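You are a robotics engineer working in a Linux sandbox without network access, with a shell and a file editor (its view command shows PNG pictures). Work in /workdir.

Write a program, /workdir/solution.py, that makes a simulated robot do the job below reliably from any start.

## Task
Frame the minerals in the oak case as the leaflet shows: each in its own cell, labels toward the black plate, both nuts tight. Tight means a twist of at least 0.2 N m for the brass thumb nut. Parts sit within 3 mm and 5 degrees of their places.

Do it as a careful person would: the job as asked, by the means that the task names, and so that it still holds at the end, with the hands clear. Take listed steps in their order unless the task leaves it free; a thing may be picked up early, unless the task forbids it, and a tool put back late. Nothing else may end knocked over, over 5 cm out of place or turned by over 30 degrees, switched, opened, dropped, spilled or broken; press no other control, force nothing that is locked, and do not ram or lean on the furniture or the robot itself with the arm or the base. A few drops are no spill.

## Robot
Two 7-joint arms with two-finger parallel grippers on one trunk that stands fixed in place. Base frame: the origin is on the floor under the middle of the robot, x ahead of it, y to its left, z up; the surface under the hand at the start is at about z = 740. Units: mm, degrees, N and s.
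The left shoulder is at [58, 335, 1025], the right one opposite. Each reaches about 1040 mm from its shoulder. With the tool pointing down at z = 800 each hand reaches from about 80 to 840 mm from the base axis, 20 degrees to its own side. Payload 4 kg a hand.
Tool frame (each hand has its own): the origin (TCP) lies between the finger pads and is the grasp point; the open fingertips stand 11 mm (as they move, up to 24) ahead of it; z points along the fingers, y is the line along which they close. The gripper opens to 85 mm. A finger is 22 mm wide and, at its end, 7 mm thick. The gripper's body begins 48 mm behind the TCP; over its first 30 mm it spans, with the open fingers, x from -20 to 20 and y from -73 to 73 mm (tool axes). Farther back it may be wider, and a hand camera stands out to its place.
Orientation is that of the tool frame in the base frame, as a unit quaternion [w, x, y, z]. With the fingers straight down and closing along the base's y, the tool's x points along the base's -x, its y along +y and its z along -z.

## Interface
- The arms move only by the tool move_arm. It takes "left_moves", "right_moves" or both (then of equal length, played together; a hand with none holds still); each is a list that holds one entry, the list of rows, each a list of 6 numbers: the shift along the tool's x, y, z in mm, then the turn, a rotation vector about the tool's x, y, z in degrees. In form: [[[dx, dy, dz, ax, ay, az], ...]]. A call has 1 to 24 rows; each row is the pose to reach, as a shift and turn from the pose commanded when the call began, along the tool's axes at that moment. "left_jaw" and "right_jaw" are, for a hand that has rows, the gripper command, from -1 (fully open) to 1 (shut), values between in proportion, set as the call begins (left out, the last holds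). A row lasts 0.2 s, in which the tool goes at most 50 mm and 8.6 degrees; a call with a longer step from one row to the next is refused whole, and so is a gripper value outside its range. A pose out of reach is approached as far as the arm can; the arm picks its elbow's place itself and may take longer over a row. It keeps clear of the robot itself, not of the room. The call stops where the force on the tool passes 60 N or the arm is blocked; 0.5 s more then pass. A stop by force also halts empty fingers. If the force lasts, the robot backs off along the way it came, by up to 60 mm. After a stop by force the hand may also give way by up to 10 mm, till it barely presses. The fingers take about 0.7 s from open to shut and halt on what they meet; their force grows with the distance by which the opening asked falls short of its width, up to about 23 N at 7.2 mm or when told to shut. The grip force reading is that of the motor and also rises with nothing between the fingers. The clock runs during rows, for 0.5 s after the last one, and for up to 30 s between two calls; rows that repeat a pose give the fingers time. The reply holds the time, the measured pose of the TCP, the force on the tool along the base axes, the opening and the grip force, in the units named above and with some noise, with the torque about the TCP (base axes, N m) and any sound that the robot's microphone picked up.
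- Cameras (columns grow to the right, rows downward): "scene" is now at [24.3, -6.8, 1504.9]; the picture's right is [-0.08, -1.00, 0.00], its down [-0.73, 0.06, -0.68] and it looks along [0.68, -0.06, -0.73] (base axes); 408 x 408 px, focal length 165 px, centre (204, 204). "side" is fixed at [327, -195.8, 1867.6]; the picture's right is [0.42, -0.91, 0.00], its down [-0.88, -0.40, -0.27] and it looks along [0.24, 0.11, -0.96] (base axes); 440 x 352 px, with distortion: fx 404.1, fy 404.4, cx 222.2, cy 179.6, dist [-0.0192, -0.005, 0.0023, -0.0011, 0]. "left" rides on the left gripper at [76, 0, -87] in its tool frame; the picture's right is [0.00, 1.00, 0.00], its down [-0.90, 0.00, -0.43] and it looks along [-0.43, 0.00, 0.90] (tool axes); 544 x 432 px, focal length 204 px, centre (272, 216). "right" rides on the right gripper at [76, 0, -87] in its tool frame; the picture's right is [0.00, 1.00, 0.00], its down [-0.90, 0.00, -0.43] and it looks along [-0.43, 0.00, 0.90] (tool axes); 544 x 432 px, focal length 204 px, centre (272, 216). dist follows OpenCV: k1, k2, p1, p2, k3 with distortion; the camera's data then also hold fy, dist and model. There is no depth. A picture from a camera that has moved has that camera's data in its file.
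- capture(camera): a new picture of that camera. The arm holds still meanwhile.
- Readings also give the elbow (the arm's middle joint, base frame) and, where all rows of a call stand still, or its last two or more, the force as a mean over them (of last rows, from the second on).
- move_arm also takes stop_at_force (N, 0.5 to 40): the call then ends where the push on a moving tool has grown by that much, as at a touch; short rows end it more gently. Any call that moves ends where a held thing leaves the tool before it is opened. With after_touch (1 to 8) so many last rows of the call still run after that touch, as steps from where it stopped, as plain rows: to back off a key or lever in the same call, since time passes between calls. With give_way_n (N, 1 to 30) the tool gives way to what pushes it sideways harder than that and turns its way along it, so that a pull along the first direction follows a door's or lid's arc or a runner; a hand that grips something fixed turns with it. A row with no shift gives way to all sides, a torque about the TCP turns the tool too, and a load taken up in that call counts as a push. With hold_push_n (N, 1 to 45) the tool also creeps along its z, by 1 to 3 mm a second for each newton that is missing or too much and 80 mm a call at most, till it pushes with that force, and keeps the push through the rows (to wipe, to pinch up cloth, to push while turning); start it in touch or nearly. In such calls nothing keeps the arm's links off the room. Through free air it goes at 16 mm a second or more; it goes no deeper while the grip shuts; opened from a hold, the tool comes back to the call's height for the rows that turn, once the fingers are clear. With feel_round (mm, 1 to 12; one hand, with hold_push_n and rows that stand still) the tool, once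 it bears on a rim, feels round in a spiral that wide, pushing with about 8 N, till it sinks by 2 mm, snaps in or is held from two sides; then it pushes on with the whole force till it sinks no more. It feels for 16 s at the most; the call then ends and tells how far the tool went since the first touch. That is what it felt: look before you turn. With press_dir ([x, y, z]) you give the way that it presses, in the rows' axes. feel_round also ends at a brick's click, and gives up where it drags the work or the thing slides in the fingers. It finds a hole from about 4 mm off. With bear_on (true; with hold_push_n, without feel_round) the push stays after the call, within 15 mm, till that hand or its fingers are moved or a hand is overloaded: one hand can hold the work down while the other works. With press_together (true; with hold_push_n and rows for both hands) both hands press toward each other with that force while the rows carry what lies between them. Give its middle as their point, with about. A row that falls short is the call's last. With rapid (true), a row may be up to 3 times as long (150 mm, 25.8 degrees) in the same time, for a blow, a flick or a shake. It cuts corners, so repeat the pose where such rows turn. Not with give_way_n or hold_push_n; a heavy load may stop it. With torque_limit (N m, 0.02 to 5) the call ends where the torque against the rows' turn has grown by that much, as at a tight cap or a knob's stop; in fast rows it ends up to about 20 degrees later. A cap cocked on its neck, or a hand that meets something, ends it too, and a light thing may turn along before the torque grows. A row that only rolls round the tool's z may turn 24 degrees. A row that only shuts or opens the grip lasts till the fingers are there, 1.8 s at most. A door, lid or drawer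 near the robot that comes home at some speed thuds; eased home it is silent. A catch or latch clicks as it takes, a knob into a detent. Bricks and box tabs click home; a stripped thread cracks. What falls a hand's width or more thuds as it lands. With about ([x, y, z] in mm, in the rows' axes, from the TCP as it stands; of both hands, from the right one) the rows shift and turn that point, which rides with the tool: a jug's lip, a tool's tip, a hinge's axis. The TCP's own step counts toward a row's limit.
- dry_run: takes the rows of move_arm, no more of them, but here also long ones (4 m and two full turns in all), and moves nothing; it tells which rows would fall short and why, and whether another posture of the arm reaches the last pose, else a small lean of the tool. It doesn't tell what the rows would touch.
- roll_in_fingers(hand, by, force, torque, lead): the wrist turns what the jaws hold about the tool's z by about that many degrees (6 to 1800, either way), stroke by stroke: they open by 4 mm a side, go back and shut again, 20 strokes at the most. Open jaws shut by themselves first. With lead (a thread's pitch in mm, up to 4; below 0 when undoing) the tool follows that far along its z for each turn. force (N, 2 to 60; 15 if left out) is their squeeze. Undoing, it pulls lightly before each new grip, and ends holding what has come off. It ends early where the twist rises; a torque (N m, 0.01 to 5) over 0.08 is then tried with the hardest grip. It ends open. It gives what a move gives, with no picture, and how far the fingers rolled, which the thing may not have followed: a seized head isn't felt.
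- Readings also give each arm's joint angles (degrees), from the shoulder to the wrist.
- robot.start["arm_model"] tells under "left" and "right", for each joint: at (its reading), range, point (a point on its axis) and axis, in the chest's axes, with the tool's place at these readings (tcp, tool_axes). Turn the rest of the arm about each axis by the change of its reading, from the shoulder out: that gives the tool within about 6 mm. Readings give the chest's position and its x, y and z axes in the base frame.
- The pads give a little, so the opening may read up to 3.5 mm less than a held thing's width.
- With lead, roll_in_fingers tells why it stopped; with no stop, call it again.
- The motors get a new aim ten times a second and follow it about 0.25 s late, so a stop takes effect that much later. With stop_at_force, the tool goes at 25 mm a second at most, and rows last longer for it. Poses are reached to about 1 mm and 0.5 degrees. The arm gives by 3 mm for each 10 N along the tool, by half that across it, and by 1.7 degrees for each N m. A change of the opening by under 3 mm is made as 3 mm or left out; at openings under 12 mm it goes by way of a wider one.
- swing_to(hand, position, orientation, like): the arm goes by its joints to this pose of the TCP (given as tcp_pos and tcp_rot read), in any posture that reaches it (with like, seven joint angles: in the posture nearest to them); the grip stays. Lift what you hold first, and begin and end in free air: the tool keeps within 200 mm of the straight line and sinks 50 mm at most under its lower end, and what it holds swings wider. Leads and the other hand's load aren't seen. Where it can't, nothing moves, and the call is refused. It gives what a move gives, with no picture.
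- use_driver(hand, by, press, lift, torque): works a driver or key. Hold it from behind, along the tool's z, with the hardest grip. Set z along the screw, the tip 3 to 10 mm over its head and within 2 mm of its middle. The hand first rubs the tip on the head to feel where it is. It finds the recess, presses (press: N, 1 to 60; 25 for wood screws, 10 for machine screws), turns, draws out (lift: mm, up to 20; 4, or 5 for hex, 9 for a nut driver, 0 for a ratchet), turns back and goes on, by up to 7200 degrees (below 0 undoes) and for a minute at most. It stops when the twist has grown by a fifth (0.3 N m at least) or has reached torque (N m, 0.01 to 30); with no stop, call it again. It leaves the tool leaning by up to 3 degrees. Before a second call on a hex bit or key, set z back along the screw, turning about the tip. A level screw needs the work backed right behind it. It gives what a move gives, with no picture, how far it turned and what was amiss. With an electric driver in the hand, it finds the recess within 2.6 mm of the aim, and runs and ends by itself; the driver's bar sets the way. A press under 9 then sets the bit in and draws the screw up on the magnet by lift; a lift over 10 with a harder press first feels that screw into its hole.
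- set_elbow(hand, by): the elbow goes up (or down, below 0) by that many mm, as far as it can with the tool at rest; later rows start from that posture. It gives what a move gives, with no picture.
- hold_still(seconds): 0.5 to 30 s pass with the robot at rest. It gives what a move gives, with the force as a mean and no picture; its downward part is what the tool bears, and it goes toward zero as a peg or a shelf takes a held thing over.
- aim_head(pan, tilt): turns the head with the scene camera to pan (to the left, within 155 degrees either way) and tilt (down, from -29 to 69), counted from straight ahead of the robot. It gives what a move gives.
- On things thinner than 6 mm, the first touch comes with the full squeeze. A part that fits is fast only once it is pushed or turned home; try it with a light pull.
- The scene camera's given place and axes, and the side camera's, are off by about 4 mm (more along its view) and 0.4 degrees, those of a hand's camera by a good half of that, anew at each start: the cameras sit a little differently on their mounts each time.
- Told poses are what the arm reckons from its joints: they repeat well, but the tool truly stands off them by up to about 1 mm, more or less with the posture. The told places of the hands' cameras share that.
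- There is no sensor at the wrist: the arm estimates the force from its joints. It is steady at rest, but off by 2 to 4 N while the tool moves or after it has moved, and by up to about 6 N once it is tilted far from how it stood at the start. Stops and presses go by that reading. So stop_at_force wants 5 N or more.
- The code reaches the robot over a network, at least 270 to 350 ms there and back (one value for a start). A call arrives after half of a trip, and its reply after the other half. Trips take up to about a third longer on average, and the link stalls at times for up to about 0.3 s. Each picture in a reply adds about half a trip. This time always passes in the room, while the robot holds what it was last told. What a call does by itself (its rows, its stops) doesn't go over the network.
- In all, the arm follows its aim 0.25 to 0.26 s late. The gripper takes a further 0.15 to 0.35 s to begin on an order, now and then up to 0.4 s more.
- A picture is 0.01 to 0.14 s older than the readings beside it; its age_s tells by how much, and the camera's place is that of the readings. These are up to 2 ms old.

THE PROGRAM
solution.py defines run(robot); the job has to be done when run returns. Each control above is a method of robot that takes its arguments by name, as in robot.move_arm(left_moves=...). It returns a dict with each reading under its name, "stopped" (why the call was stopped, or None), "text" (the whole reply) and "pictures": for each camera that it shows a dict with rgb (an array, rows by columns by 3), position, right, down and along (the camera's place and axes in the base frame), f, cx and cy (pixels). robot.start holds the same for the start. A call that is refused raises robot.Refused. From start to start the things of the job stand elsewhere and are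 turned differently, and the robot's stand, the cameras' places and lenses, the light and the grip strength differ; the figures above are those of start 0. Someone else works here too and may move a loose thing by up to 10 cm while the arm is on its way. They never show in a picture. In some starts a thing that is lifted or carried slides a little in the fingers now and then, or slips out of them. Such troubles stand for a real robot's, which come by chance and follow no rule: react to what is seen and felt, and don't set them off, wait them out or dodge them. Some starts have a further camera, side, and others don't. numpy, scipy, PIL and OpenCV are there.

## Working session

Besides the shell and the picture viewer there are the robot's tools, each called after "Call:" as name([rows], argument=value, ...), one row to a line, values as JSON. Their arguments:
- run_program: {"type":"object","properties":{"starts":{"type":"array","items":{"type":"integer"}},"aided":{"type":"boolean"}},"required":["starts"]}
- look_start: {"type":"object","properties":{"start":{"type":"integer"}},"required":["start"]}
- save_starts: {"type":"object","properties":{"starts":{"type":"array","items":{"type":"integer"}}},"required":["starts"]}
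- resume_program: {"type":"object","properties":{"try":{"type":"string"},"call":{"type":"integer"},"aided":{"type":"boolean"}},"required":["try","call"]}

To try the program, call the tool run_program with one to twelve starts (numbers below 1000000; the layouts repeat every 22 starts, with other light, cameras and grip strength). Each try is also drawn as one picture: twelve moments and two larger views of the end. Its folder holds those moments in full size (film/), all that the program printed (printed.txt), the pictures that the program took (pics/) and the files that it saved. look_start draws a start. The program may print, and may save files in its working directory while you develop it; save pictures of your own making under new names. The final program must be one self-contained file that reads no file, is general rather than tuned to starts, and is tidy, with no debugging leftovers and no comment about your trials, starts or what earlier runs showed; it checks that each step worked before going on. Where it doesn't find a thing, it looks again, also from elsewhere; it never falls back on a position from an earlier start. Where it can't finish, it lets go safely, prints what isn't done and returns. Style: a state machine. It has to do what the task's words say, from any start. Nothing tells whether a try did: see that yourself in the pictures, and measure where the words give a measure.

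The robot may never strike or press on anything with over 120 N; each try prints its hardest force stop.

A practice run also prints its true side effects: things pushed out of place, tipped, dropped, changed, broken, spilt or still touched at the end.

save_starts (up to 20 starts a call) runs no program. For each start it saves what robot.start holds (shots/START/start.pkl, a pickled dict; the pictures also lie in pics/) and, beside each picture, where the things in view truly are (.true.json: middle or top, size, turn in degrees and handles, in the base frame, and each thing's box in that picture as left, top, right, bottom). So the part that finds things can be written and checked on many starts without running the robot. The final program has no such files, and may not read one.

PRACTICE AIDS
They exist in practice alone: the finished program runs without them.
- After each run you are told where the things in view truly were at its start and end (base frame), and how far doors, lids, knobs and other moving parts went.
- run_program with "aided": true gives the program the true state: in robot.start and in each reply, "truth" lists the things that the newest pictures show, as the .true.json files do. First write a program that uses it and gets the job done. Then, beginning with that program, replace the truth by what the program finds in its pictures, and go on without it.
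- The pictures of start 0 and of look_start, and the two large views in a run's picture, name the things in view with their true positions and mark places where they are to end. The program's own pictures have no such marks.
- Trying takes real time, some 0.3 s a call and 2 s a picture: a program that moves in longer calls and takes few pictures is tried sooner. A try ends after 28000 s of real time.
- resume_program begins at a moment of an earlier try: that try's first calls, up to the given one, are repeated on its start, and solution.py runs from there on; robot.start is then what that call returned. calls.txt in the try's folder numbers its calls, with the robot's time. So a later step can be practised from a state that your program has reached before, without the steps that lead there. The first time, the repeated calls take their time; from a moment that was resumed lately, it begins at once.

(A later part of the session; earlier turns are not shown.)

```bash
cd /workdir; cat src/e_find.py src/e_tumbled.py
```

```text
# ----------------------------------------------------------------------------
# Searching the bench
# ----------------------------------------------------------------------------

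SEARCH_AREA = ((300.0, -800.0), (1000.0, 700.0))
CELL = 2.0


def edge_map(views, z, tint):
    """The edges at height z as seen from above."""
    (x0, y0), (x1, y1) = SEARCH_AREA
    grid = np.stack(np.meshgrid(np.arange(x0, x1, CELL), np.arange(y0, y1, CELL), z), -1)[:, :, 0]
    total, weights = 0, 0
    for view in views:
        coarse = grid[::4, ::4]
        seen = view.sees(coarse.reshape(-1, 3)).reshape(coarse.shape[:2])
        weight = seen * (300 / norm(coarse - view.camera[:3, 3], axis=2)) ** 3
        weight = cv2.resize(weight.astype(np.float32), grid.shape[1::-1])[..., None]
        total = total + weight * directions(view.colours(view.project(grid)) @ np.float32(tint))
        weights = weights + weight
    return total / (weights + 0.05)


def guesses(views, shape, board, period, count):
    """The level poses at which the shape's upper edges suit the views best."""
    rows = shape.rows[(shape.rows[:, 5] > 0) & shape.rows[:, 9:12].any(1)]
    points, tint = rows[:, :3], rows[0, 9:12]
    bright = -rows[:, 6:9] * np.sign(rows[:, 9:12] @ tint)[:, None] / len(rows)
    edges = edge_map(views, board + points[0, 2], tint)
    radius = norm(points[:, :2], axis=1).max()
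    half = int(radius / CELL) + 2
    yaws = np.linspace(0, period, int(np.radians(period) * radius / 3) + 1, endpoint=False)
    best, best_yaw = np.zeros((2, *edges.shape[:2]), np.float32)
    for yaw in yaws:
        kernel = np.zeros((2 * half + 1, 2 * half + 1, 2), np.float32)
        cells = np.rint(apply(pose(rz=yaw), points) / CELL).astype(int) + half
        np.add.at(kernel, (cells[:, 1], cells[:, 0]), apply(pose(rz=yaw), bright)[:, :2])
        score = sum(cv2.filter2D(edges[..., k], -1, kernel[..., k], borderType=cv2.BORDER_CONSTANT) for k in (0, 1))
        best_yaw[score > best] = yaw
        best = np.maximum(best, score)
    poses = []
    for _ in range(count):
        row, column = np.unravel_index(best.argmax(), best.shape)
        poses.append((best[row, column], pose(*(SEARCH_AREA[0] + CELL * np.array([column, row])), board, rz=best_yaw[row, column])))
        cv2.circle(best, (int(column), int(row)), int(max(radius / 3, 20) / CELL), 0, -1)
    return poses


def agreement(views, shape, T):
    matches = [Match(view, shape, T, 1.5) for view in views]
    return sum((np.abs(m.misses(T)) < 0.7).sum() for m in matches) / max(1, sum(m.expected for m in matches))


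def covers(T, boxes, other):
    """Whether the other pose lies within the ground plan of the boxes, which are given in the frame T."""
    point, boxes = apply(inv(T), other[:3, 3])[:2], np.asarray(boxes)[..., :2]
    return ((point > boxes.min((0, 1)) - 8) & (point < boxes.max((0, 1)) + 8)).all()


def on_board(points, room=0.0):
    """Which points, given in the board's frame, lie over it with so much room to its edges."""
    return ((points[..., :2] - room > BOARD_OUTLINE[0]) & (points[..., :2] + room < BOARD_OUTLINE[1])).all(-1)


def search(views, shape, bench, period, count, taken):
    """Up to count poses of a level shape on the board, away from the things that are taken for something else."""
    ranked, spread = [], (3, 3, 0, 0, 0, 3 * (period > 1))
    for score, guess in guesses(views, shape, bench[2, 3], period, count + 16):
        T, share = fit(views, shape, guess, spread, (3, 1.5))
        if 0.4 < share < 0.8:
            turns = (0, 90, 180, 270) if shape is TILE else (0,)
            T, share = max((best_fit(views, shape, guess @ pose(rz=turn), spread) for turn in turns), key=lambda result: result[1])
        runs_on = agreement(views, shape.beyond, T) if shape.beyond else 0.0
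        if share > 0.6 and runs_on < 0.42:
            ranked.append((share + score / 2 - runs_on, T))
    found = []
    for _, T in sorted(ranked, key=lambda entry: -entry[0]):
        others = [*taken, *((U, shape.boxes) for U in found)]
        if on_board(apply(inv(bench), T[:3, 3]), 18) and not any(covers(*thing, T) for thing in others):
            found.append(T)
    return found[:count]


def samples(view, T, points, blockers=()):
    """The colours at those points of the frame T that the view shows."""
    points = apply(T, points)
    pixels = np.rint(view.project(points[view.sees(points, blockers)])).astype(int)
    return view.rgb[pixels[:, 1], pixels[:, 0]]


def plate_faces_away(views, case):
    """Whether the wall on the case's -x side is bare where the black plate should be."""
    ratios = []
    for view in views:
        sight = apply(inv(case), view.camera[:3, 3]) + OUTER[0] * X
        middle, sides = (samples(view, case, [(-OUTER[0], y, z) for y in ys for z in (16, 22, 28)])
                         for ys in (range(-35, 36, 5), [*range(-120, -55, 5), *range(60, 121, 5)]))
        if -sight[0] > 0.12 * norm(sight) and min(len(middle), len(sides)) > 20:
            ratios.append(np.median(middle.sum(1)) / np.median(sides.sum(1)))
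    return bool(ratios) and min(ratios) > 0.92


def label_turn(views, tile):
    """By how much a tile's pose has to be turned for its label to lie on the brightest side."""
    label = [(x, y, TILE_HEIGHT) for x in (-22, -19, -16) for y in range(-20, 21, 4)]
    stone = (tile, [((-14, -14, 0), (14, 14, STONE_TOP))])

    def brightness(turn):
        colours = np.concatenate([samples(view, tile @ pose(rz=turn), label, [stone]) for view in views])
        return colours.min(1).sum() / (len(colours) + 1)

    return max((0, 90, 180, 270), key=brightness)


def stone_colour(views, tile):
    """A stone's brightness, redness and blueness against the grey of its tile."""
    stone = [(STONE_X + x, y, z) for x in (-6, 0, 6) for y in (-6, 0, 6) for z in (12, 18, 24)]
    slab = [(x, y, TILE_HEIGHT) for x in range(-7, 24, 6) for y in range(-22, 23, 11) if x == 23 or abs(y) == 22]
    ratios = []
    for view in views:
        colours, greys = samples(view, tile, stone), samples(view, tile, slab, [(tile, TILE.boxes[:1])])
        if len(colours) > 20 and len(greys) > 4:
            usable = colours[colours.max(1) < 250]
            ratios.append(np.log((np.median(usable if len(usable) > 4 else colours, 0) + 8) / (np.median(greys, 0) + 8)))
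    red, green, blue = np.median(ratios, 0) if ratios else np.full(3, 9.0)
    return np.array([(red + green + blue) / 3, red - green, blue - green])


def unlike_stones(views, tiles, names):
    """How far the colour of each tile's stone lies from that of each of the named stones."""
    colours = np.array([stone_colour(views, tile) for tile in tiles]).reshape(-1, 1, 3)
    return norm((colours - [STONES[name] for name in names]) * (0.4, 1, 1), axis=2)


# ----------------------------------------------------------------------------
# Finding a part that may lie any way up
# ----------------------------------------------------------------------------

SCATTER = 170.0              # how far from where it fell a part is looked for
Find = namedtuple("Find", "merit share pose shape")


def inside(points, obstacles, margin):
    """Which points lie in one of the obstacles, or within the margin of it."""
    found = np.zeros(points.shape[:-1], bool)
    for T, boxes in obstacles:
        local, (lows, highs) = apply(inv(T), points), np.swapaxes(boxes, 0, 1) + [[[-margin]], [[margin]]]
        near = ((local > lows.min(0)) & (local < highs.max(0))).all(-1)
        found[near] |= ((local[near, None] > lows) & (local[near, None] < highs)).all(-1).any(-1)
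    return found


def rank(views, shape, poses):
    """How well the shape suits the views at each of many poses."""
    rows = np.float32(shape.rows[::len(shape.rows) // 130 + 1])
    tint, signs = tuple(rows[0, 9:12]), np.sign(rows[:, 9:12] @ rows[0, 9:12])
    points, along = rows[:, :3].T, np.cross(rows[:, 3:6], rows[:, 6:9]).T
    scores = np.zeros(len(poses))
    for view, first in itertools.product(views, range(0, len(poses), 1000)):
        local = np.float32(inv(view.camera) @ poses[first:first + 1000])
        turn, shift = local[:, :3, :3], local[:, :3, 3:]
        shown = facing(rows, -(turn * shift).sum(1))
        sided, either = view.support(turn @ points + shift, turn @ along, tint)
        scores[first:first + 1000] += ((np.where(signs, signs * shown * sided, either) - 0.15) * shown ** 2).sum(1)
    return scores / len(rows) / len(views)


def sight_lines(view, tint):
    """The directions to both ends of each straight edge in the picture."""
    level = cv2.normalize(cv2.GaussianBlur(view.rgb @ np.float32(tint), (0, 0), 0.7), None, 0, 255, cv2.NORM_MINMAX)
    lines = cv2.createLineSegmentDetector(scale=1.0, quant=1.2).detect(np.uint8(level))[0].reshape(-1, 2, 2)
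    flat = (lines[norm(lines[:, 0] - lines[:, 1], axis=1) > 12] - view.centre) / view.f
    return np.dstack([flat, np.ones(flat.shape[:2])]) @ view.camera[:3, :3].T


def straight_edges(views, tint, spot, obstacles):
    """The ends of straight edges near the spot that belong to no known thing.

    Each end is tried at all heights, and stays where the views agree best.
    """
    edges, weights = [], []
    heights = spot[2] + np.arange(-11.0, 112, 2)
    for view in views:
        eye = view.camera[:3, 3]
        for rays in sight_lines(view, tint):
            first, last = eye + (heights[:, None] - eye[2]) * (rays / rays[:, 2:])[:, None]
            ends = np.stack(np.broadcast_arrays(first[:, None], last), 2).reshape(-1, 2, 3)
            near = norm((ends.mean(1) - spot)[:, :2], axis=1) < SCATTER
            if not near.any():
                continue
            points = np.float32(np.linspace(ends[:, 0], ends[:, 1], 8, axis=2)[..., 1:-1])
            seen = [T[:3, :3] @ points + T[:3, 3:] for T in np.float32(inv([other.camera for other in views]))]
            scores = np.mean([other.support(local, local[..., -1:] - local[..., :1], tint) for other, local in zip(views, seen)], (0, 1, 3))
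            best = scores.argmax()
            if near[best] and inside(points[best].T, obstacles, 3).mean() < 0.7:
                edges.append(ends[best])
                weights.append((scores[best] - 0.3) * min(norm(ends[best, 0] - ends[best, 1]), 40))
    edges = np.reshape(edges, (-1, 2, 3))
    return edges[distinct(edges.mean(1), np.array(weights), 2, 80)]


def distinct(features, scores, apart, count):
    """The indices of up to count best scores above zero whose features lie apart."""
    chosen, scores = [], scores.copy()
    while len(chosen) < count and scores.max(initial=0) > 0:
        chosen.append(scores.argmax())
        scores[norm(features - features[chosen[-1]], axis=1) < apart] = 0
    return chosen


def poses_along(edges, shape, random, count=100000):
    """Poses that lay one of the shape's long edges along one of the given ones."""
    seen, own = (np.asarray(lines)[random.integers(len(lines), size=count)] for lines in (edges, shape.lines))
    share = np.clip(random.uniform(-1, 2, (count, 1)), 0, 1)
    frames = np.tile(np.eye(4), (2, count, 1, 1))
    for T, ends in zip(frames, (seen, own)):
        along = unit(ends[:, 1] - ends[:, 0])
        across = unit(np.cross(along, random.normal(size=(count, 3))))
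        T[:, :3] = np.dstack([along, across, np.cross(along, across), ends[:, 0] + share * (ends[:, 1] - ends[:, 0])])
    return frames[0] @ inv(frames[1])


def nut_poses(spot):
    """A nut on either end or on its side, all round the spot: on the table, the board, the glass, the front or a stud."""
    heights = (-BOARD_THICKNESS, 0, RIM + GLASS_TOP, RIM + FRONT_HEIGHT, STUD_TOP - 5)
    steps = np.arange(-SCATTER, SCATTER, 3.0)
    shifts = np.array([(x, y, z, 0) for x in steps for y in steps for z in heights]) + (*spot, 0)
    ways = [pose(), pose(z=NUT_HEIGHT, rx=180), *(pose(z=NUT_RADIUS, rz=yaw) @ pose(ry=90) for yaw in range(0, 360, 40))]
    return np.concatenate([way + shifts[:, :, None] * (0, 0, 0, 1) for way in ways])


def climb(views, shape, poses, random):
    """Jogs each of the poses toward a better rank."""
    size = np.ptp(shape.rows[:, :3], axis=0).max()
    for step in (2.0, 1.5, 1.0, 0.7, 0.4):
        jogs = np.array([pose(), *(pose(*jog) for jog in random.normal(0, [step] * 3 + [130 * step / size] * 3, (30, 6)))])
        tried = poses[:, None] @ jogs
        scores = rank(views, shape, tried.reshape(-1, 4, 4)).reshape(len(poses), -1)
        poses = tried[np.arange(len(poses)), scores.argmax(1)]
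    return poses, scores.max(1)


@functools.cache
def twins(shape):
    """The turns that leave the box round a shape's edges as it is."""
    low, high = shape.rows[:, :3].min(0), shape.rows[:, :3].max(0)
    return [about((low + high) / 2, turn.as_rotvec(degrees=True)) for turn in Rotation.create_group("O")
            if np.allclose(np.abs(turn.apply(high - low)), high - low, atol=1)]


def stood_up(divider):
    """A divider's pose turned upright about its top, which alone doesn't show how it leans."""
    along = divider[:3, 1]
    across = unit(np.cross(along, Z))
    return frame([across, along, np.cross(across, along)], apply(divider, DIVIDER_HEIGHT * Z)) @ pose(z=-DIVIDER_HEIGHT)


def locate(views, shapes, spot, obstacles):
    """The poses near the spot at which the views show one of the shapes, the clearest first."""
    def possible(poses):
        points = (poses[:, :3, :3] @ shape.lattice((0.2, 0.5, 0.8)).T + poses[:, :3, 3:]).transpose(0, 2, 1)
        lit = shape.rows[0, 12] or poses[:, 2, :3] @ shape.rows[0, 3:6] > 0.3
        return (inside(points, obstacles, 0.5).mean(1) < 0.25) & (points[..., 2].min(1) > spot[2] - 10) & np.bool_(lit)

    random, found = np.random.default_rng(0), []
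    renderings = views, [view.by_hue() for view in views]
    edges = straight_edges(views, tuple(shapes[0].rows[0, 9:12]), spot, obstacles) if shapes[0].lines else None
    if edges is not None and not len(edges):
        return found
    for shape in shapes:
        middle = np.r_[shape.rows[:, :3].mean(0), 1]
        poses = poses_along(edges, shape, random) if shape.lines else nut_poses(spot)
        poses = poses[np.argsort(-rank(views, shape, poses))[:10000]]
        chosen = distinct(poses @ middle, rank(views, shape, poses) * possible(poses), 2, 300)
        poses, scores = climb(views, shape, poses[chosen], random)
        poses = poses[distinct(poses @ middle, scores * possible(poses), 5, 8)]
        for T, twin, rendering in itertools.product(poses, twins(shape), renderings):
            T, share = fit(rendering, shape, T @ twin, (2, 2, 2, 5, 5, 5), (2.5, 1.5), obstacles, middle[:3])
            if possible(T[None]):
                shown = sum(view.shows(shape, T, obstacles).sum() for view in views)
                found.append(Find((share - 0.4) * shown, share, T, shape))
    return sorted(found, key=lambda find: -find.merit)
```

```bash
cd /workdir; cat src/f_plan.py
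```

```text
# ----------------------------------------------------------------------------
# Grips
# ----------------------------------------------------------------------------

# hand: the tool's pose in the part's frame. tilt: how far the part is tipped as the fingers shut on it.
# width: between the pads. opening: on the way to the part.
Grip = namedtuple("Grip", "cost hand tilt width opening")
# turns: those that leave the part the same. guides: the heights above its place at which it meets something narrow.
# marks: the points that meet it, and aim: how near their places they must be. sinks: how far past a guide
# it has to get. play: how far it may shift and turn in the fingers. grips: those that put it into the case.
# tumbled: its shapes when it has fallen, and rescues: what makes the grips for that.
Kind = namedtuple("Kind", "shape turns guides marks aim sinks play grips tumbled rescues")

FROM_SIDE = pose(ry=90) @ pose(rz=90)        # the hand comes from +x and shuts along z


def grip(at, pitch, width, opening, cost=0.0, tilt=0.0, pivot=0.0):
    """The fingers come down the z axis of the frame at, as far as its origin, and shut along its y.

    They lean away from the camera by pitch, and sideways by tilt about a point at the height pivot.
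    """
    hand = at @ pose(z=11 * np.sin(np.radians(abs(pitch))), ry=-pitch) @ DOWN @ pose(z=-fingertip(width))
    return Grip(cost + abs(pitch) / 10, hand, about(apply(at, pivot * Z), tilt * at[:3, 0]), width, opening)


def divider_grips(spots, pitches):
    """Deep grips near the middle come first."""
    return [grip(pose(0, y, depth, rz=90), pitch, 4, 18, abs(y) / 20 + depth + abs(tilt) / 2, tilt, 8 - depth)
            for (y, depth), pitch, tilt in itertools.product(spots, pitches, (0, 4, -4, 7, -7))]


def divider_rescues(half):
    """By its faces while it stands, and by its long edges while it lies."""
    spots = [y for y in (0, 20, -20, 35, -35, 50, -50, 78, -78, 100, -100) if abs(y) < half]
    for y, pitch, tilt, depth, opening in itertools.product(spots, range(-45, 46, 15), range(-16, 17, 8), (5, 11), (32, 16)):
        cost = abs(y) / 15 + abs(tilt) / 3 + depth / 3 - opening / 8
        yield grip(pose(0, y, depth, rz=90), pitch, 4, opening, cost, tilt, 5)
    for y, turn, pitch, tilt, past, opening in itertools.product(spots, (0, 180), range(-36, 37, 12), range(-40, 41, 8), (4, 0), (34, 28)):
        depth = 2 + past + 9 * np.sin(np.radians(abs(tilt)))
        cost = 12 + abs(abs(y) - 30) / 15 + abs(tilt) / 6 - past / 2 - opening / 3
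        yield grip(pose(-depth, y, DIVIDER_HEIGHT / 2) @ FROM_SIDE @ pose(rz=turn), pitch, DIVIDER_HEIGHT, opening, cost, tilt, depth)


def divider_pushes(y, z):
    """The shut fingers on the floor at a point beside a divider that lies flat."""
    for turn, pitch, tilt, aside in itertools.product(range(0, 360, 90), range(-30, 31, 10), range(-24, 25, 12), (0, 4, -4)):
        yield grip(pose(-2, y, z + aside) @ FROM_SIDE @ pose(rz=turn), pitch, 0, 0, abs(tilt) / 4 + abs(aside) / 2, tilt)


def specimen_rescues():
    """By its stone, by two edges of its tile, or by the tile's faces."""
    for turn in range(0, 360, 90):
        width = 23 if turn % 180 == 0 else 27
        for pitch, room in itertools.product(range(-60, 61, 15), (16, 9)):
            at = pose(STONE_X, 0, TILE_HEIGHT + 2.5, rz=turn) @ pose(pitch / 12)
            yield grip(at, pitch, width, width + room, width / 3 - room / 2)
        for angle, opening in itertools.product(range(-180, 180, 15), (70, 63)):
            yield grip(pose(z=TILE_HEIGHT / 2, rz=turn) @ pose(ry=angle) @ pose(z=-4), 0, 2 * TILE_HALF, opening, 22 - opening / 4)
        for flip, pitch, tilt in itertools.product((0, 180), (0, 20, -20), range(-30, 31, 15)):
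            at = pose(rz=turn) @ pose(TILE_HALF - (10 if turn else 7), 0, TILE_HEIGHT / 2) @ FROM_SIDE @ pose(rz=flip)
            yield grip(at, pitch, TILE_HEIGHT, 24, abs(tilt) / 6 + abs(pitch) / 10, tilt, 5)


def front_rescues():
    for y, turn, pitch in itertools.product((0, 30, -30), (90, 270), range(-30, 41, 10)):
        yield grip(pose(67, y, 5, rz=turn), pitch, 14, 30, abs(y) / 10)


def nut_rescues():
    for turn, angle, opening in itertools.product(range(0, 45, 15), range(-180, 180, 15), (42, 33)):
        yield grip(pose(z=9.5, rz=turn) @ pose(ry=angle) @ pose(z=-5), 0, 2 * NUT_RADIUS, opening, 10 - opening / 4)


LONG = Kind(LONG_DIVIDER, (0, 180), (RIM - FLOOR,),
            [(0, -LONG_HALF, 0), (0, LONG_HALF, 0)], 0.5, 2.3, (0.7, 0.5, 0.5, 5, 0.3, 0.5),
            divider_grips(((0, 3.5), (-12, 3.5), (12, 3.5), (0, 8)), range(15, 46, 5)),
            (LONG_DIVIDER, LYING_LONG), functools.partial(divider_rescues, LONG_HALF))
SHORT = Kind(SHORT_DIVIDER, (0, 180), (RIM - FLOOR,),
             [(0, -SHORT_HALF, 0), (0, SHORT_HALF, 0)], 0.4, 2.3, (0.7, 0.1, 0, 5, 0.3, 0.5),
             divider_grips(((-17, 3.5), (-18, 8), (-26, 9.6)), range(25, 51, 5)),
             (SHORT_DIVIDER, LYING_SHORT), functools.partial(divider_rescues, SHORT_HALF))
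SPECIMEN = Kind(TILE, (0,), (RIM - FLOOR, DIVIDER_HEIGHT),
                [(-TILE_HALF, -TILE_HALF, 0), (TILE_HALF, TILE_HALF, 0)], 0.6, 5.0, (1.5, 1.5, 0.4, 1, 1, 5),
                [grip(pose(STONE_X, 0, TILE_HEIGHT + 2.5, rz=turn), pitch, 23, 38, turn / 90)
                 for turn in (0, 180) for pitch in range(-30, 41, 5)],
                (TUMBLED_TILE,), specimen_rescues)
GLAZED = Kind(FRONT, (0, 180), (STUD_TOP - RIM,),
              [(0, -STUD_Y, 0), (0, STUD_Y, 0)], 0.55, 2.3, (1, 1, 1, 3, 2, 0.5),
              [grip(pose(x, 0, 5, rz=90), pitch, 14, 30) for x in (-67, 67) for pitch in range(20, 41, 5)],
              (FRONT,), front_rescues)
THUMB_NUT = Kind(NUT, range(0, 360, 45), (STUD_TOP - RIM - FRONT_HEIGHT,),
                 [(0, 0, 0)], 0.3, 2.5, (1, 1, 0, 0, 0, 0),
                 [grip(pose(z=4.5), pitch, 2 * NUT_RADIUS, 44) for pitch in range(0, 41, 10)],
                 (TUMBLED_NUT,), nut_rescues)


# ----------------------------------------------------------------------------
# Choosing a hand, a grip and a place
# ----------------------------------------------------------------------------

CARRY_HEIGHT = STUD_TOP + 12          # of a carried part's underside above the board
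LEAST_SLACK = 7.0
STAND_OFF = 55.0                      # how far back along its fingers a hand begins to reach for a fallen part
PUSH_GAP = 10.0                       # between the fingers and a part that they are about to push
MEETING = (480.0, 0.0, 160.0)         # where one hand passes a part to the other; the height is above the board


class Plan(namedtuple("Plan", "cost arm grip start place")):
    """How a part gets from its start to a place."""

    @property
    def pick(self):
        return self.start @ self.grip.tilt @ self.grip.hand

    @property
    def put(self):
        return self.place @ self.grip.hand


def easiest_first(plans):
    return sorted(plans, key=lambda plan: plan.cost)


def hand_boxes(opening):
    """The gripper, its camera and the wrist, in the tool frame."""
    return np.array([*gripper_boxes(opening), ((38, -25, -120), (95, 25, -78)), ((-45, -45, -320), (45, 45, -140))])


@functools.cache
def hand_points(opening):
    """Points all over the hand, closer together on its small parts."""
    points = []
    for low, high in hand_boxes(opening):
        step = 6 if low[2] > -130 else 13
        grid = np.stack(np.meshgrid(*(np.linspace(a, b, int((b - a) / step) + 2) for a, b in zip(low, high))), -1)
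        points.append(grid[((grid == low) | (grid == high)).any(-1)])
    return np.concatenate(points)


def is_clear(tool, opening, floor, obstacles, margin=1.5):
    """Whether the hand stays above the floor and out of the obstacles."""
    points = apply(tool, hand_points(opening))
    return points[:, 2].min() > floor + margin and not inside(points, obstacles, margin).any()


def drawn_clear(arm, tool, obstacles):
    """The pose, drawn toward the robot's middle till the arm reaches it and the open hand is well clear."""
    for _ in range(20):
        if arm.chain.posture(tool) is not None and is_clear(tool, FULLY_OPEN, 0, obstacles, 10):
            break
        tool = pose(*20 * unit(MEETING[:2] - tool[:2, 3])) @ tool
    return tool


def can_back_off(arm, tool, opening, floor, obstacles):
    """Whether the arm reaches the pose, and the way from it back along the fingers is free."""
    return (all(is_clear(backed(tool, share * STAND_OFF), opening, floor, obstacles) for share in (0, 0.4, 1))
            and all(arm.chain.posture(T) is not None for T in (tool, backed(tool, STAND_OFF))))


def best_plan(arms, kind, grips, start, place, board, obstacles):
    """The easiest way to take a level part from the start to the place, or None."""
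    starts, places = ([T @ pose(rz=turn) for turn in kind.turns] for T in (start, place))
    options = []
    for arm, choice in itertools.product(arms, grips):
        slack = arm.chain.slack
        for start in starts:
            pick = start @ choice.tilt @ choice.hand
            room = min(slack(pick), slack(raised(pick, 40)))
            if room < LEAST_SLACK or slack(pick) < slack(start @ choice.hand) - 1e-6:
                continue
            for place in places:
                put, high = place @ choice.hand, at_height(place, board + CARRY_HEIGHT) @ choice.hand
                least = min(room, slack(put), slack(high))
                turning = abs(wrap(yaw_of(put) - yaw_of(pick))) / 400 + abs(yaw_of(put)) / 2000
                if least > LEAST_SLACK:
                    cost = choice.cost + max(0.0, 40 - least) / 12 - least / 1000 + turning
                    options.append(Plan(cost, arm, choice, start, place))
    for plan in easiest_first(options):
        if (is_clear(plan.pick, plan.grip.opening, board, obstacles) and is_clear(plan.put, plan.grip.width + 5, board, obstacles)
                and all(plan.arm.chain.posture(tool) is not None for tool in (plan.pick, plan.put))):
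            return plan
    return None


def free_places(shape, yaws, bench, obstacles, room):
    """Level poses on the board that leave so much room all round the shape."""
    low, high = shape.corners().min(0), shape.corners().max(0)
    ground = list(itertools.product(*(np.linspace(a, b, int((b - a) / 20) + 2) for a, b in zip(low[:2], high[:2])), [4]))
    spots = np.array(list(itertools.product(range(-105, 181, 15), range(-495, 496, 15), [0])))
    solids = [(T, [(np.min(boxes, (0, 1)), np.max(boxes, (0, 1)))]) for T, boxes in obstacles]
    for yaw in yaws:
        points = spots[:, None] + apply(pose(rz=yaw), ground)
        for spot in spots[on_board(points, room).all(1) & ~inside(apply(bench, points), solids, room).any(1)]:
            yield bench @ pose(*spot, rz=yaw)


def set_down_pose(shape, choice):
    """How a part is held as it is let go over a floor at zero: tipped no more than keeps the hand off that floor."""
    axis, points = unit(np.cross(Z, choice.hand[:3, 2])), hand_points(choice.opening)
    for tip in range(0, 181, 5):
        T = about(np.zeros(3), tip * axis)
        tool = T @ choice.hand
        part, hand = apply(T, shape.corners())[:, 2].min(), (points @ tool[2, :3]).min() + tool[2, 3] - 2
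        if lean_of(tool @ DOWN) < 71 and hand > part - 5:
            break
    return raised(T, -min(part, hand))


def holds_edgewise(choice):
    """Whether this grip holds a divider with a finger under it, so that it can't be stood on the board."""
    return choice.width == DIVIDER_HEIGHT


def ways_to_reach(arms, grips, starts, bench, obstacles):
    """The plans, the easiest first and with no place yet, that bring a hand to a part that lies any way up."""
    options = []
    for choice, start, arm in itertools.product(grips, starts, arms):
        plan = Plan(choice.cost, arm, choice, start, None)
        lean = lean_of(plan.pick @ DOWN)
        room = lean < 62 and min(arm.chain.slack(plan.pick), arm.chain.slack(backed(plan.pick, STAND_OFF)))
        if room > LEAST_SLACK:
            options.append(plan._replace(cost=choice.cost + lean / 10 + max(0.0, 40 - room) / 12 - room / 1000))
    board = (bench, [((*BOARD_OUTLINE[0], -30), (*BOARD_OUTLINE[1], -3))])
    return (plan for plan in easiest_first(options)
            if can_back_off(plan.arm, plan.pick, plan.grip.opening, bench[2, 3] - BOARD_THICKNESS - 3, [board, *obstacles]))


def rescue_picks(arms, kind, start, bench, obstacles):
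    """The ways to take hold of a fallen part; those that can set it down upright come first."""
    grips = []
    for choice in kind.rescues():
        tip = 0 if kind.shape in FEET else lean_of(set_down_pose(kind.shape, choice))
        grips.append(choice._replace(cost=choice.cost + tip / 5 + 5 * (tip > 45)))
    return ways_to_reach(arms, grips, [start @ pose(rz=turn) for turn in kind.turns], bench, obstacles)


def push_plan(arms, kind, start, bench, obstacles):
    """The way to push a divider along the floor to where it can be gripped, or else to where it has more room; or None."""
    middle, corners = DIVIDER_HEIGHT / 2 * Z, kind.shape.corners()
    flat = pose(*apply(start, middle)[:2], apply(start, corners)[:, 2].min() + 2, rz=yaw_of(start @ pose(rz=90)) - 90)
    flat = flat @ pose(ry=-90) @ pose(*-middle)
    outline, options = apply(start, kind.tumbled[-1].rows[::3, :3]), []
    roomy = [choice._replace(opening=choice.opening + 6) for choice in kind.rescues()
             if holds_edgewise(choice) and choice.opening > 30 and np.allclose(choice.tilt, np.eye(4))]
    for way in (Y, -Y, Z, -Z):
        _, y, z = middle - way * (np.ptp(corners, axis=0) / 2 + PUSH_GAP + 8)
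        plans = [plan for arm in arms for plan in itertools.islice(ways_to_reach([arm], divider_pushes(y, z), [flat], bench, obstacles), 80)]
        for distance in range(12, 360, 12):
            shift = pose(*distance * flat[:3, :3] @ way)
            points, lying = apply(shift, outline), shift @ flat
            plans = [plan for plan in plans if plan.arm.chain.slack(shift @ plan.pick) > LEAST_SLACK
                     and is_clear(shift @ plan.pick, 0, 0, obstacles)]
            if not plans or inside(points, obstacles, -1.5).any() or not on_board(apply(inv(bench), points)).all():
                break
            gripping = next((2 * plan.cost for plan in ways_to_reach(arms, roomy, [raised(lying, 1)], bench, obstacles)), 70)
            room = sum(1 - inside(points, obstacles, margin).mean() for margin in (5, 15, 30))
            reach = min(40, max(arm.chain.slack(pose(*lying[:3, 3]) @ DOWN) for arm in arms))
            options.append(plans[0]._replace(place=lying, cost=plans[0].cost + distance / 20 + gripping - 10 * room - reach / 5))
    return next(iter(easiest_first(options)), None)


def to_free_place(plan, kind, bench, obstacles):
    """The plan with a free place on the board that is near its start and suits the arm, or None."""
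    held, pick, chain = set_down_pose(kind.shape, plan.grip), plan.pick, plan.arm.chain
    for room in (25, 10):
        options = []
        for place in free_places(kind.shape, range(0, 360, 30), bench, obstacles, room):
            put = place @ held @ plan.grip.hand
            slack = min(map(chain.slack, (put, raised(put, CARRY_HEIGHT), backed(put, STAND_OFF))))
            if slack > LEAST_SLACK:
                distance, angle = gap(pick, put)
                cost = (distance + gap(place, bench)[0]) / 120 + angle / 60 + max(0.0, 60 - min(slack, chain.slack(place @ DOWN))) / 15
                options.append(plan._replace(cost=cost, place=place @ held))
        reached = (option for option in easiest_first(options)[:1500]
                   if can_back_off(plan.arm, option.put, plan.grip.opening + 10, bench[2, 3] - 10, obstacles))
        best = list(itertools.islice(reached, 100))
        if best:
            straight = (option for option in best if chain.can_go(raised(pick, CARRY_HEIGHT), raised(option.put, CARRY_HEIGHT)))
            return next(straight, best[0])
    return None


def to_meeting(plan, board):
    """The plan with a place in the air at which the part is upright and the hand comes from its own side, or None."""
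    pointing = np.degrees(np.arctan2(plan.grip.hand[1, 2], plan.grip.hand[0, 2]))
    for bearing in (70, 90, 50):
        option = plan._replace(place=raised(pose(*MEETING, rz=-plan.arm.sign * bearing - pointing), board))
        if can_back_off(plan.arm, option.put, plan.grip.opening, board, []):
            return option
    return None
```

```bash
cd /workdir; sed -n 1,380p src/g_job.py
```

```text
# ----------------------------------------------------------------------------
# The job: each state is a method that returns the next state
# ----------------------------------------------------------------------------

BOARD = 749.0                # the work board's top, till the cameras have measured it
LOOKOUTS = ((470, 110, 1020, 30), (470, 400, 1020, 30), (600, 260, 980, 25), (380, 0, 1000, 35))
LOOKOUT_SHIFTS = ((0, 0, 0), (-40, 50, -30), (40, -50, -40), (-60, -30, 20))
LEFTMOST = 345.0             # of a hand that looks round or rests: a wall may stand just beyond the shoulder
TRAVEL = 125.0               # how far above its grip a hand swings about
MOST_TRIES, MOST_AIMS, MOST_MISSES = 16, 3, 3
TRIALS = [(0, 0), *((1.3, turn) for turn in (90, 270, 0, 180, 45, 225, 135, 315)), *((2.8, turn) for turn in range(0, 360, 45))]
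SEATING_TWIST, TIGHT_TWIST, FIRM_TWIST = 0.1, 0.22, 0.3

# A part is fitted into the case or set aside on the board. After a fall it is rescued to the board,
# passed to the other hand, or pushed to where there is room for the fingers. A nut found on its stud is tightened.
Errand = enum.Enum("Errand", "FIT ASIDE RESCUE PASS PUSH TIGHTEN")


class Stuck(Exception):
    """The job can't go on."""


class Slipped(Exception):
    """The part has left the fingers."""


class Part:
    def __init__(self, name, kind, goal):
        self.name, self.kind = name, kind
        self.goal = goal         # its place in the case's frame
        self.pose = None         # where it was last, while it is loose
        self.seen, self.done, self.tries = False, False, 0


def parts_in_order():
    return [Part("long divider", LONG, pose(z=FLOOR)),
            *(Part("short divider", SHORT, pose(y=y, z=FLOOR, rz=90)) for y in SLOT_YS),
            *(Part(name, SPECIMEN, pose(*cell, FLOOR)) for name, cell in zip(STONES, CELLS)),
            Part("glazed front", GLAZED, pose(z=RIM)),
            *(Part("thumb nut", THUMB_NUT, pose(y=y, z=RIM + FRONT_HEIGHT)) for y in (STUD_Y, -STUD_Y))]


def identify(parts, poses, views):
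    """Gives each part of one kind its pose, or None: by where it was last, and by its stone or else its turn."""
    if parts[0].kind is SPECIMEN:
        unlike = unlike_stones(views, poses, [part.name for part in parts])
    else:
        unlike = 0.01 * np.subtract.outer(range(len(poses)), range(len(parts)))
    stayed = np.reshape([part.pose is not None and gap(part.pose, T)[0] < 25 for T in poses for part in parts], unlike.shape)
    cost = np.minimum(unlike, 0.6) ** 2 - 0.1 * stayed
    found = {j: poses[i] for i, j in zip(*linear_sum_assignment(cost)) if cost[i, j] < 0.35}
    return [found.get(j) for j in range(len(parts))]


class Job:
    def __init__(self, robot):
        self.robot = robot
        self.arms = [Arm(robot, "right"), Arm(robot, "left")]
        self.parts = parts_in_order()
        self.board, self.case = BOARD, None
        self.surveys, self.misses = 0, 0
        self.views = []          # of the last survey, each with the arm that took it
        self.bench = None        # the board's frame: where the case stood at first
        self.surroundings = []   # the leaflet, and what may be beside the board
        self.stands = []         # that the dividers came in
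        self.part = self.plan = self.errand = self.arm = None
        self.seat = None         # where the part in hand goes, in the case's frame
        self.held = None         # its pose in the tool frame
        self.aims = 0
        self.lost_at = []        # the poses at which the part was lost or looked for in vain since it was last held
        self.bad_picks = []      # the tool's poses at which a grasp has failed
        self.doubts = []

    def run(self):
        state = self.survey
        while state:
            try:
                state = state()
            except Slipped:
                print(f"The {self.part.name} slipped out of the fingers.")
                self.part.pose, self.held = self.arm.tool @ self.held, None
                state = self.recover
            except (Stuck, self.robot.Refused) as trouble:
                print("Stopped:", trouble)
                state = self.report if state == self.withdraw else self.withdraw

    # ---- Finding things ----

    def survey(self):
        """Looks over the bench with the empty hands and finds the case."""
        dx, dy, dz = LOOKOUT_SHIFTS[self.surveys % len(LOOKOUT_SHIFTS)]
        self.surveys += 1
        self.views = []
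        for arm in self.arms:
            if self.held is None or arm is not self.plan.arm:
                self.use(arm)
                if arm.opening < FULLY_OPEN - 5:
                    arm.jaws(FULLY_OPEN)
                for x, y, z, pitch in LOOKOUTS:
                    arm.swing(pose(x + dx, min(arm.sign * y + dy, LEFTMOST), z + dz, ry=-pitch) @ DOWN)
                    self.views.append((arm, arm.look()))
        if not self.lost_at and not self.search_case([view for _, view in self.views]):
            return self.look_again("the case")
        if self.held is not None:
            return self.carry
        return self.find_parts if all(arm.board for arm in self.arms) else self.calibrate

    def calibrate(self):
        """Measures how each hand's camera sits, on the case's rim."""
        seen = []
        for arm in self.arms[::-1]:
            self.use(arm)
            views = []
            for yaw, lean in ((0, 0), (80, 0), (80, 25), (0, 30), (-80, 25), (-80, 0)):
                arm.swing(self.over_case(arm, yaw, lean))
                views.append(arm.look())
            case, mount, share = calibrate(views, arm.told_mount, CASE, self.case)
            if share < 0.85:
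                return self.look_again("the case's rim")
            self.case, arm.mount, arm.board = case, mount, case[2, 3]
            seen += views
        self.board = np.mean([arm.board for arm in self.arms])
        for arm, view in self.views:
            view.camera = view.tool @ arm.mount
        if plate_faces_away(seen + [view for _, view in self.views], self.case):
            self.case = self.case @ pose(rz=180)
        return self.find_parts

    def find_parts(self):
        """Finds the parts that still lie loose."""
        views = [view for _, view in self.views]
        if self.bench is None:
            self.bench = at_height(self.case, self.board)
            self.surroundings = [(self.bench, LEAFLET), *((self.bench, [box]) for box in BESIDE_BOARD)]
        taken = [(self.case, CASE.boxes), *self.surroundings]
        for kind, period in ((GLAZED, 180), (LONG, 180), (SHORT, 180), (SPECIMEN, 360), (THUMB_NUT, 1)):
            parts = [part for part in self.parts if part.kind is kind and not part.done]
            if not parts:
                continue
            poses = search(views, kind.shape, self.bench, period, len(parts), taken)
            taken += [(T, kind.shape.boxes) for T in poses]
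            poses = [T for T in poses if not self.was_lost_at(T)]
            poses.sort(key=lambda T: (inv(self.case) @ T)[int(kind is SHORT), 3])
            for part, T in zip(parts, identify(parts, poses, views)):
                if T is not None and part.pose is None:
                    self.stands += [(T, [box]) for box in FEET.get(kind.shape, ())]
                part.seen = T is not None
                part.pose = T if part.seen else part.pose
        return self.choose

    def look_again(self, what):
        self.misses += 1
        if self.misses > MOST_MISSES:
            raise Stuck(f"can't find {what}")
        return self.survey

    def recover(self):
        """Takes the hand away from where the part should have been, to look for it anew."""
        self.lost_at.append(self.part.pose)
        self.rise()
        return self.survey

    def seek(self):
        """Looks closely, from several sides, where the part was last, and finds how it lies."""
        part = self.part
        for last in self.lost_at[:1] + self.lost_at[1:][-1:] or [part.pose]:
            spot = last[:2, 3] + LOOKOUT_SHIFTS[self.misses][:2]
            views = self.look_round(spot)
            if part.kind is not THUMB_NUT and gap(last, self.case)[0] < 250 and self.sits_right(views):
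                return self.tick_off
            found = self.find_fallen(views, spot)
            if found and norm(found[0].pose[:2, 3] - spot) > 50:
                spot = found[0].pose[:2, 3]
                found = self.find_fallen(self.look_round(spot), spot) + found
            for find in found:
                if find.share > 0.62 - 0.04 * self.misses:
                    part.pose, part.seen = find.pose, True
                    return self.choose
        return self.look_again("the " + part.name)

    # ---- Taking a part ----

    def choose(self):
        """Picks the next part, where it goes, and the hand and grip for that."""
        part = self.part = next((part for part in self.parts if not part.done), None)
        if part is None:
            return self.withdraw
        if not part.seen:
            return self.look_again("the " + part.name) if part.pose is None else self.seek
        part.tries += 1
        if part.tries > MOST_TRIES:
            raise Stuck(f"the {part.name} won't go in")
        self.case = at_height(self.case, self.board)
        errand, plan = next((option for option in self.errands() if option[1]), (None, None))
        if plan is None:
            self.lost_at.append(part.pose)
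            return self.look_again(f"a way to take the {part.name}")
        self.take_on(errand, plan)
        self.use(plan.arm)
        return self.approach if errand in (Errand.FIT, Errand.ASIDE) else self.approach_fallen

    def approach(self):
        """Looks at the part from above, and again from just over it."""
        arm, part, kind = self.arm, self.part, self.part.kind
        turn = inv(part.pose) @ self.plan.start
        others = self.obstacles()
        arm.swing(arm.chain.within_reach(raised(self.plan.pick, TRAVEL)))
        arm.jaws(self.plan.grip.opening)
        yaw = 3 * (kind is not THUMB_NUT)
        far = arm.look()
        seen, share = best_fit([far], kind.shape, at_height(part.pose, arm.board), (3, 3, 0, 0, 0, yaw), blockers=others)
        if share < 0.6:
            return self.recover
        self.plan = self.plan._replace(start=seen @ turn)
        arm.move(arm.chain.within_reach(raised(self.plan.pick, 40), LEAST_SLACK / 2), rest=2)
        near = arm.look()
        seen, share = fit([near], kind.shape, seen, (1, 1, 0, 0, 0, yaw / 4), (3, 1.5), others)
        if share < (0.75 if kind is THUMB_NUT else 0.5):
            return self.recover
        if kind is SPECIMEN and not self.recognise([far, near], seen):
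            self.rise()
            return self.choose
        part.pose, self.plan = seen, self.plan._replace(start=seen @ turn)
        return self.grasp

    def approach_fallen(self):
        self.plan = self.plan._replace(start=raised(self.plan.start, self.arm.board - self.board))
        self.stand_off(self.plan)
        return self.push if self.errand is Errand.PUSH else self.grasp

    def push(self):
        """Feels for the floor beside a divider, and pushes the divider along just above it."""
        arm, plan = self.arm, self.plan
        way = (plan.place - plan.start)[:2, 3]
        arm.move(raised(plan.pick, -5), step=8, stop_at_force=6)
        if arm.tool[2, 3] < plan.pick[2, 3] + 3:
            arm.move(raised(arm.tool, 1.2), rest=1)
            arm.move(pose(*way + PUSH_GAP * unit(way)) @ arm.tool, step=20, stop_at_force=8)
        self.rise()
        self.part.pose, self.lost_at = plan.place, []
        return self.seek

    def grasp(self):
        """Goes down on the part and shuts the fingers."""
        arm, plan = self.arm, self.plan
        if not self.take_hold(plan, 0.5 + plan.grip.width / 3):
            return self.recover
        missed = (inv(arm.tool) @ plan.pick)[:3, 3]
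        self.held = pose(missed[0], 0, missed[2]) @ inv(plan.grip.hand)
        self.lost_at, self.aims, self.misses = [], 0, 0
        return self.tighten if self.errand is Errand.TIGHTEN else self.lift

    def lift(self):
        """Lifts the part clear, and away from the leaflet. A dark tile is measured first, while the bare board is behind it."""
        if self.part.kind is SPECIMEN and self.errand is Errand.FIT:
            self.see_part((4, 2, 1.5))
        x, y, _ = apply(inv(self.bench), self.plan.start[:3, 3])
        if x > 160 and abs(y) < 200 and self.errand is Errand.FIT:
            self.shift(raised(self.arm.tool, 15), step=5)
            self.shift(pose(*-30 * self.bench[:2, 0], 5) @ self.arm.tool, step=10)
        else:
            self.shift(raised(self.arm.tool, 25), step=5)
        return self.carry

    def carry(self):
        """Takes the part over everything to where the camera sees its place past it."""
        self.use(self.plan.arm)
        arm, reach = self.arm, self.arm.chain.within_reach
        if self.sag(arm.tool) > 0:
            self.shift(reach(raised(arm.tool, self.sag(arm.tool)), LEAST_SLACK / 2), step=15)
        target = self.over_seat(self.part.kind.guides[0] + 45 if self.errand is Errand.FIT else 0)
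        target = reach(raised(target, max(0, self.sag(target))), LEAST_SLACK)
        headroom = max(0, *map(self.sag, way_between(arm.tool, target)))
        if not arm.chain.can_go(arm.tool, target):
            headroom += 50 + (self.errand not in (Errand.FIT, Errand.ASIDE)) * np.abs(self.load()).max() / 2
        if headroom > 8:
            self.shift(reach(raised(arm.tool, headroom)))
            arm.go(reach(raised(target, headroom)))
            self.check_grip()
        self.shift(target, step=25, rest=2)
        return {Errand.FIT: self.align, Errand.PASS: self.hand_over}.get(self.errand, self.set_aside)

    def hand_over(self):
        """The other hand takes a divider, which is held upright by its edges, by its faces."""
        giver, taker = sorted(self.arms, key=lambda arm: arm is not self.arm)
        in_the_way = (giver.tool, hand_boxes(self.plan.grip.opening) + [[-8], [8]])
        plan = self.plan_rescue([taker], giver.tool @ self.held, [in_the_way])
        if plan:
            self.stand_off(plan)
        if plan and self.take_hold(plan, DIVIDER_HEIGHT):
            giver.jaws(giver.opening + 14)
            taker.jaws(0)
            giver.move(backed(giver.tool, 2 * STAND_OFF), step=15)
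            self.arm, self.held = taker, inv(plan.grip.hand)
            self.take_on(Errand.RESCUE, plan)
            self.check_grip()
        else:
            self.take_on(Errand.RESCUE, self.plan_back())
        return self.carry

    # ---- Putting a part in ----

    def align(self):
        """Measures the case and the part in the fingers, and sets the one just over the other."""
        kind = self.part.kind
        if not self.see_both():
            return self.look_again("the case")
        target = self.over_seat(kind.guides[0] + 5)
        self.shift(target, step=15, rest=2, stop_at_force=15)
        if gap(self.arm.tool, target)[0] > 5:
            return self.draw_out
        if kind is GLAZED:
            self.see_part()
        else:
            self.see_both(close=True)
        return self.set_in if kind is SPECIMEN else self.start_nut if kind is THUMB_NUT else self.insert

    def insert(self):
        """Works a divider into its slots, or the front over the studs, and lowers it onto its seat."""
        kind = self.part.kind
        self.arm.settle(self.over_seat(kind.guides[0] + 2), apply(self.held, kind.marks), kind.aim)
        return self.release if self.work_in(kind.guides[0]) and self.lower() else self.draw_out

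    def set_in(self):
        """Feels a specimen past the rim and the dividers, down to the floor of its cell."""
        if all(self.feel_past(guide, 5) for guide in SPECIMEN.guides):
            self.shift(self.over_seat(-1.5), step=3, stop_at_force=6)
            if self.heights().mean() < 6:
                return self.release
        return self.draw_out

    def start_nut(self):
        """Feels the nut onto the tip of its stud."""
        return self.tighten if self.feel_past(THUMB_NUT.guides[0], len(TRIALS)) else self.draw_out

    def tighten(self):
        """Runs the nut down till the twist rises, and tightens it. One that binds too soon is turned back."""
        arm, turned = self.arm, 0.0
        least = 0.7 * 360 * (self.heights().mean() - 2) / PITCH
        self.part.pose, self.held = arm.tool @ self.held, None
        for _ in range(12):
            rolled, seated = arm.roll(1800, SEATING_TWIST)
            more, tight = arm.roll(90, TIGHT_TWIST) if seated else (0.0, False)
            turned += rolled + more
            if arm.stopped or turned > least + 3600:
                break
        if seated and turned >= least:
            if not tight:
                self.doubts.append("The fingers slid round a thumb nut, so it may not be tight.")
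            arm.roll(150, FIRM_TWIST)
            self.rise()
            return self.tick_off
        for _ in range(seated * int(turned / 360 + 1)):
            arm.roll(-360, 2 * FIRM_TWIST)
        arm.jaws(self.plan.grip.opening)
        return self.recover

    def draw_out(self):
        """Lifts a part that didn't go in. One that may have shifted unseen is set down to be taken afresh."""
        kind = self.part.kind
        self.aims += 1
        if kind is SPECIMEN or kind is THUMB_NUT:
            self.shift(raised(self.arm.tool, self.sag(self.arm.tool) + 5), step=5)
        else:
            self.shift(self.over_seat(self.heights().max()), step=3)
            self.shift(self.over_seat(kind.guides[0] + 10), step=4)
        if kind is SPECIMEN or kind is THUMB_NUT or self.aims >= MOST_AIMS:
            self.take_on(Errand.ASIDE, self.plan_back())
        return self.carry

    def set_aside(self):
        """Sets the part down on the board."""
        for _ in range(2):
            self.shift(self.over_seat(-2), step=4, stop_at_force=6)
            if self.arm.tool[2, 3] < self.over_seat(3)[2, 3]:
                break
        return self.release

    def release(self):
        arm, part = self.arm, self.part
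```

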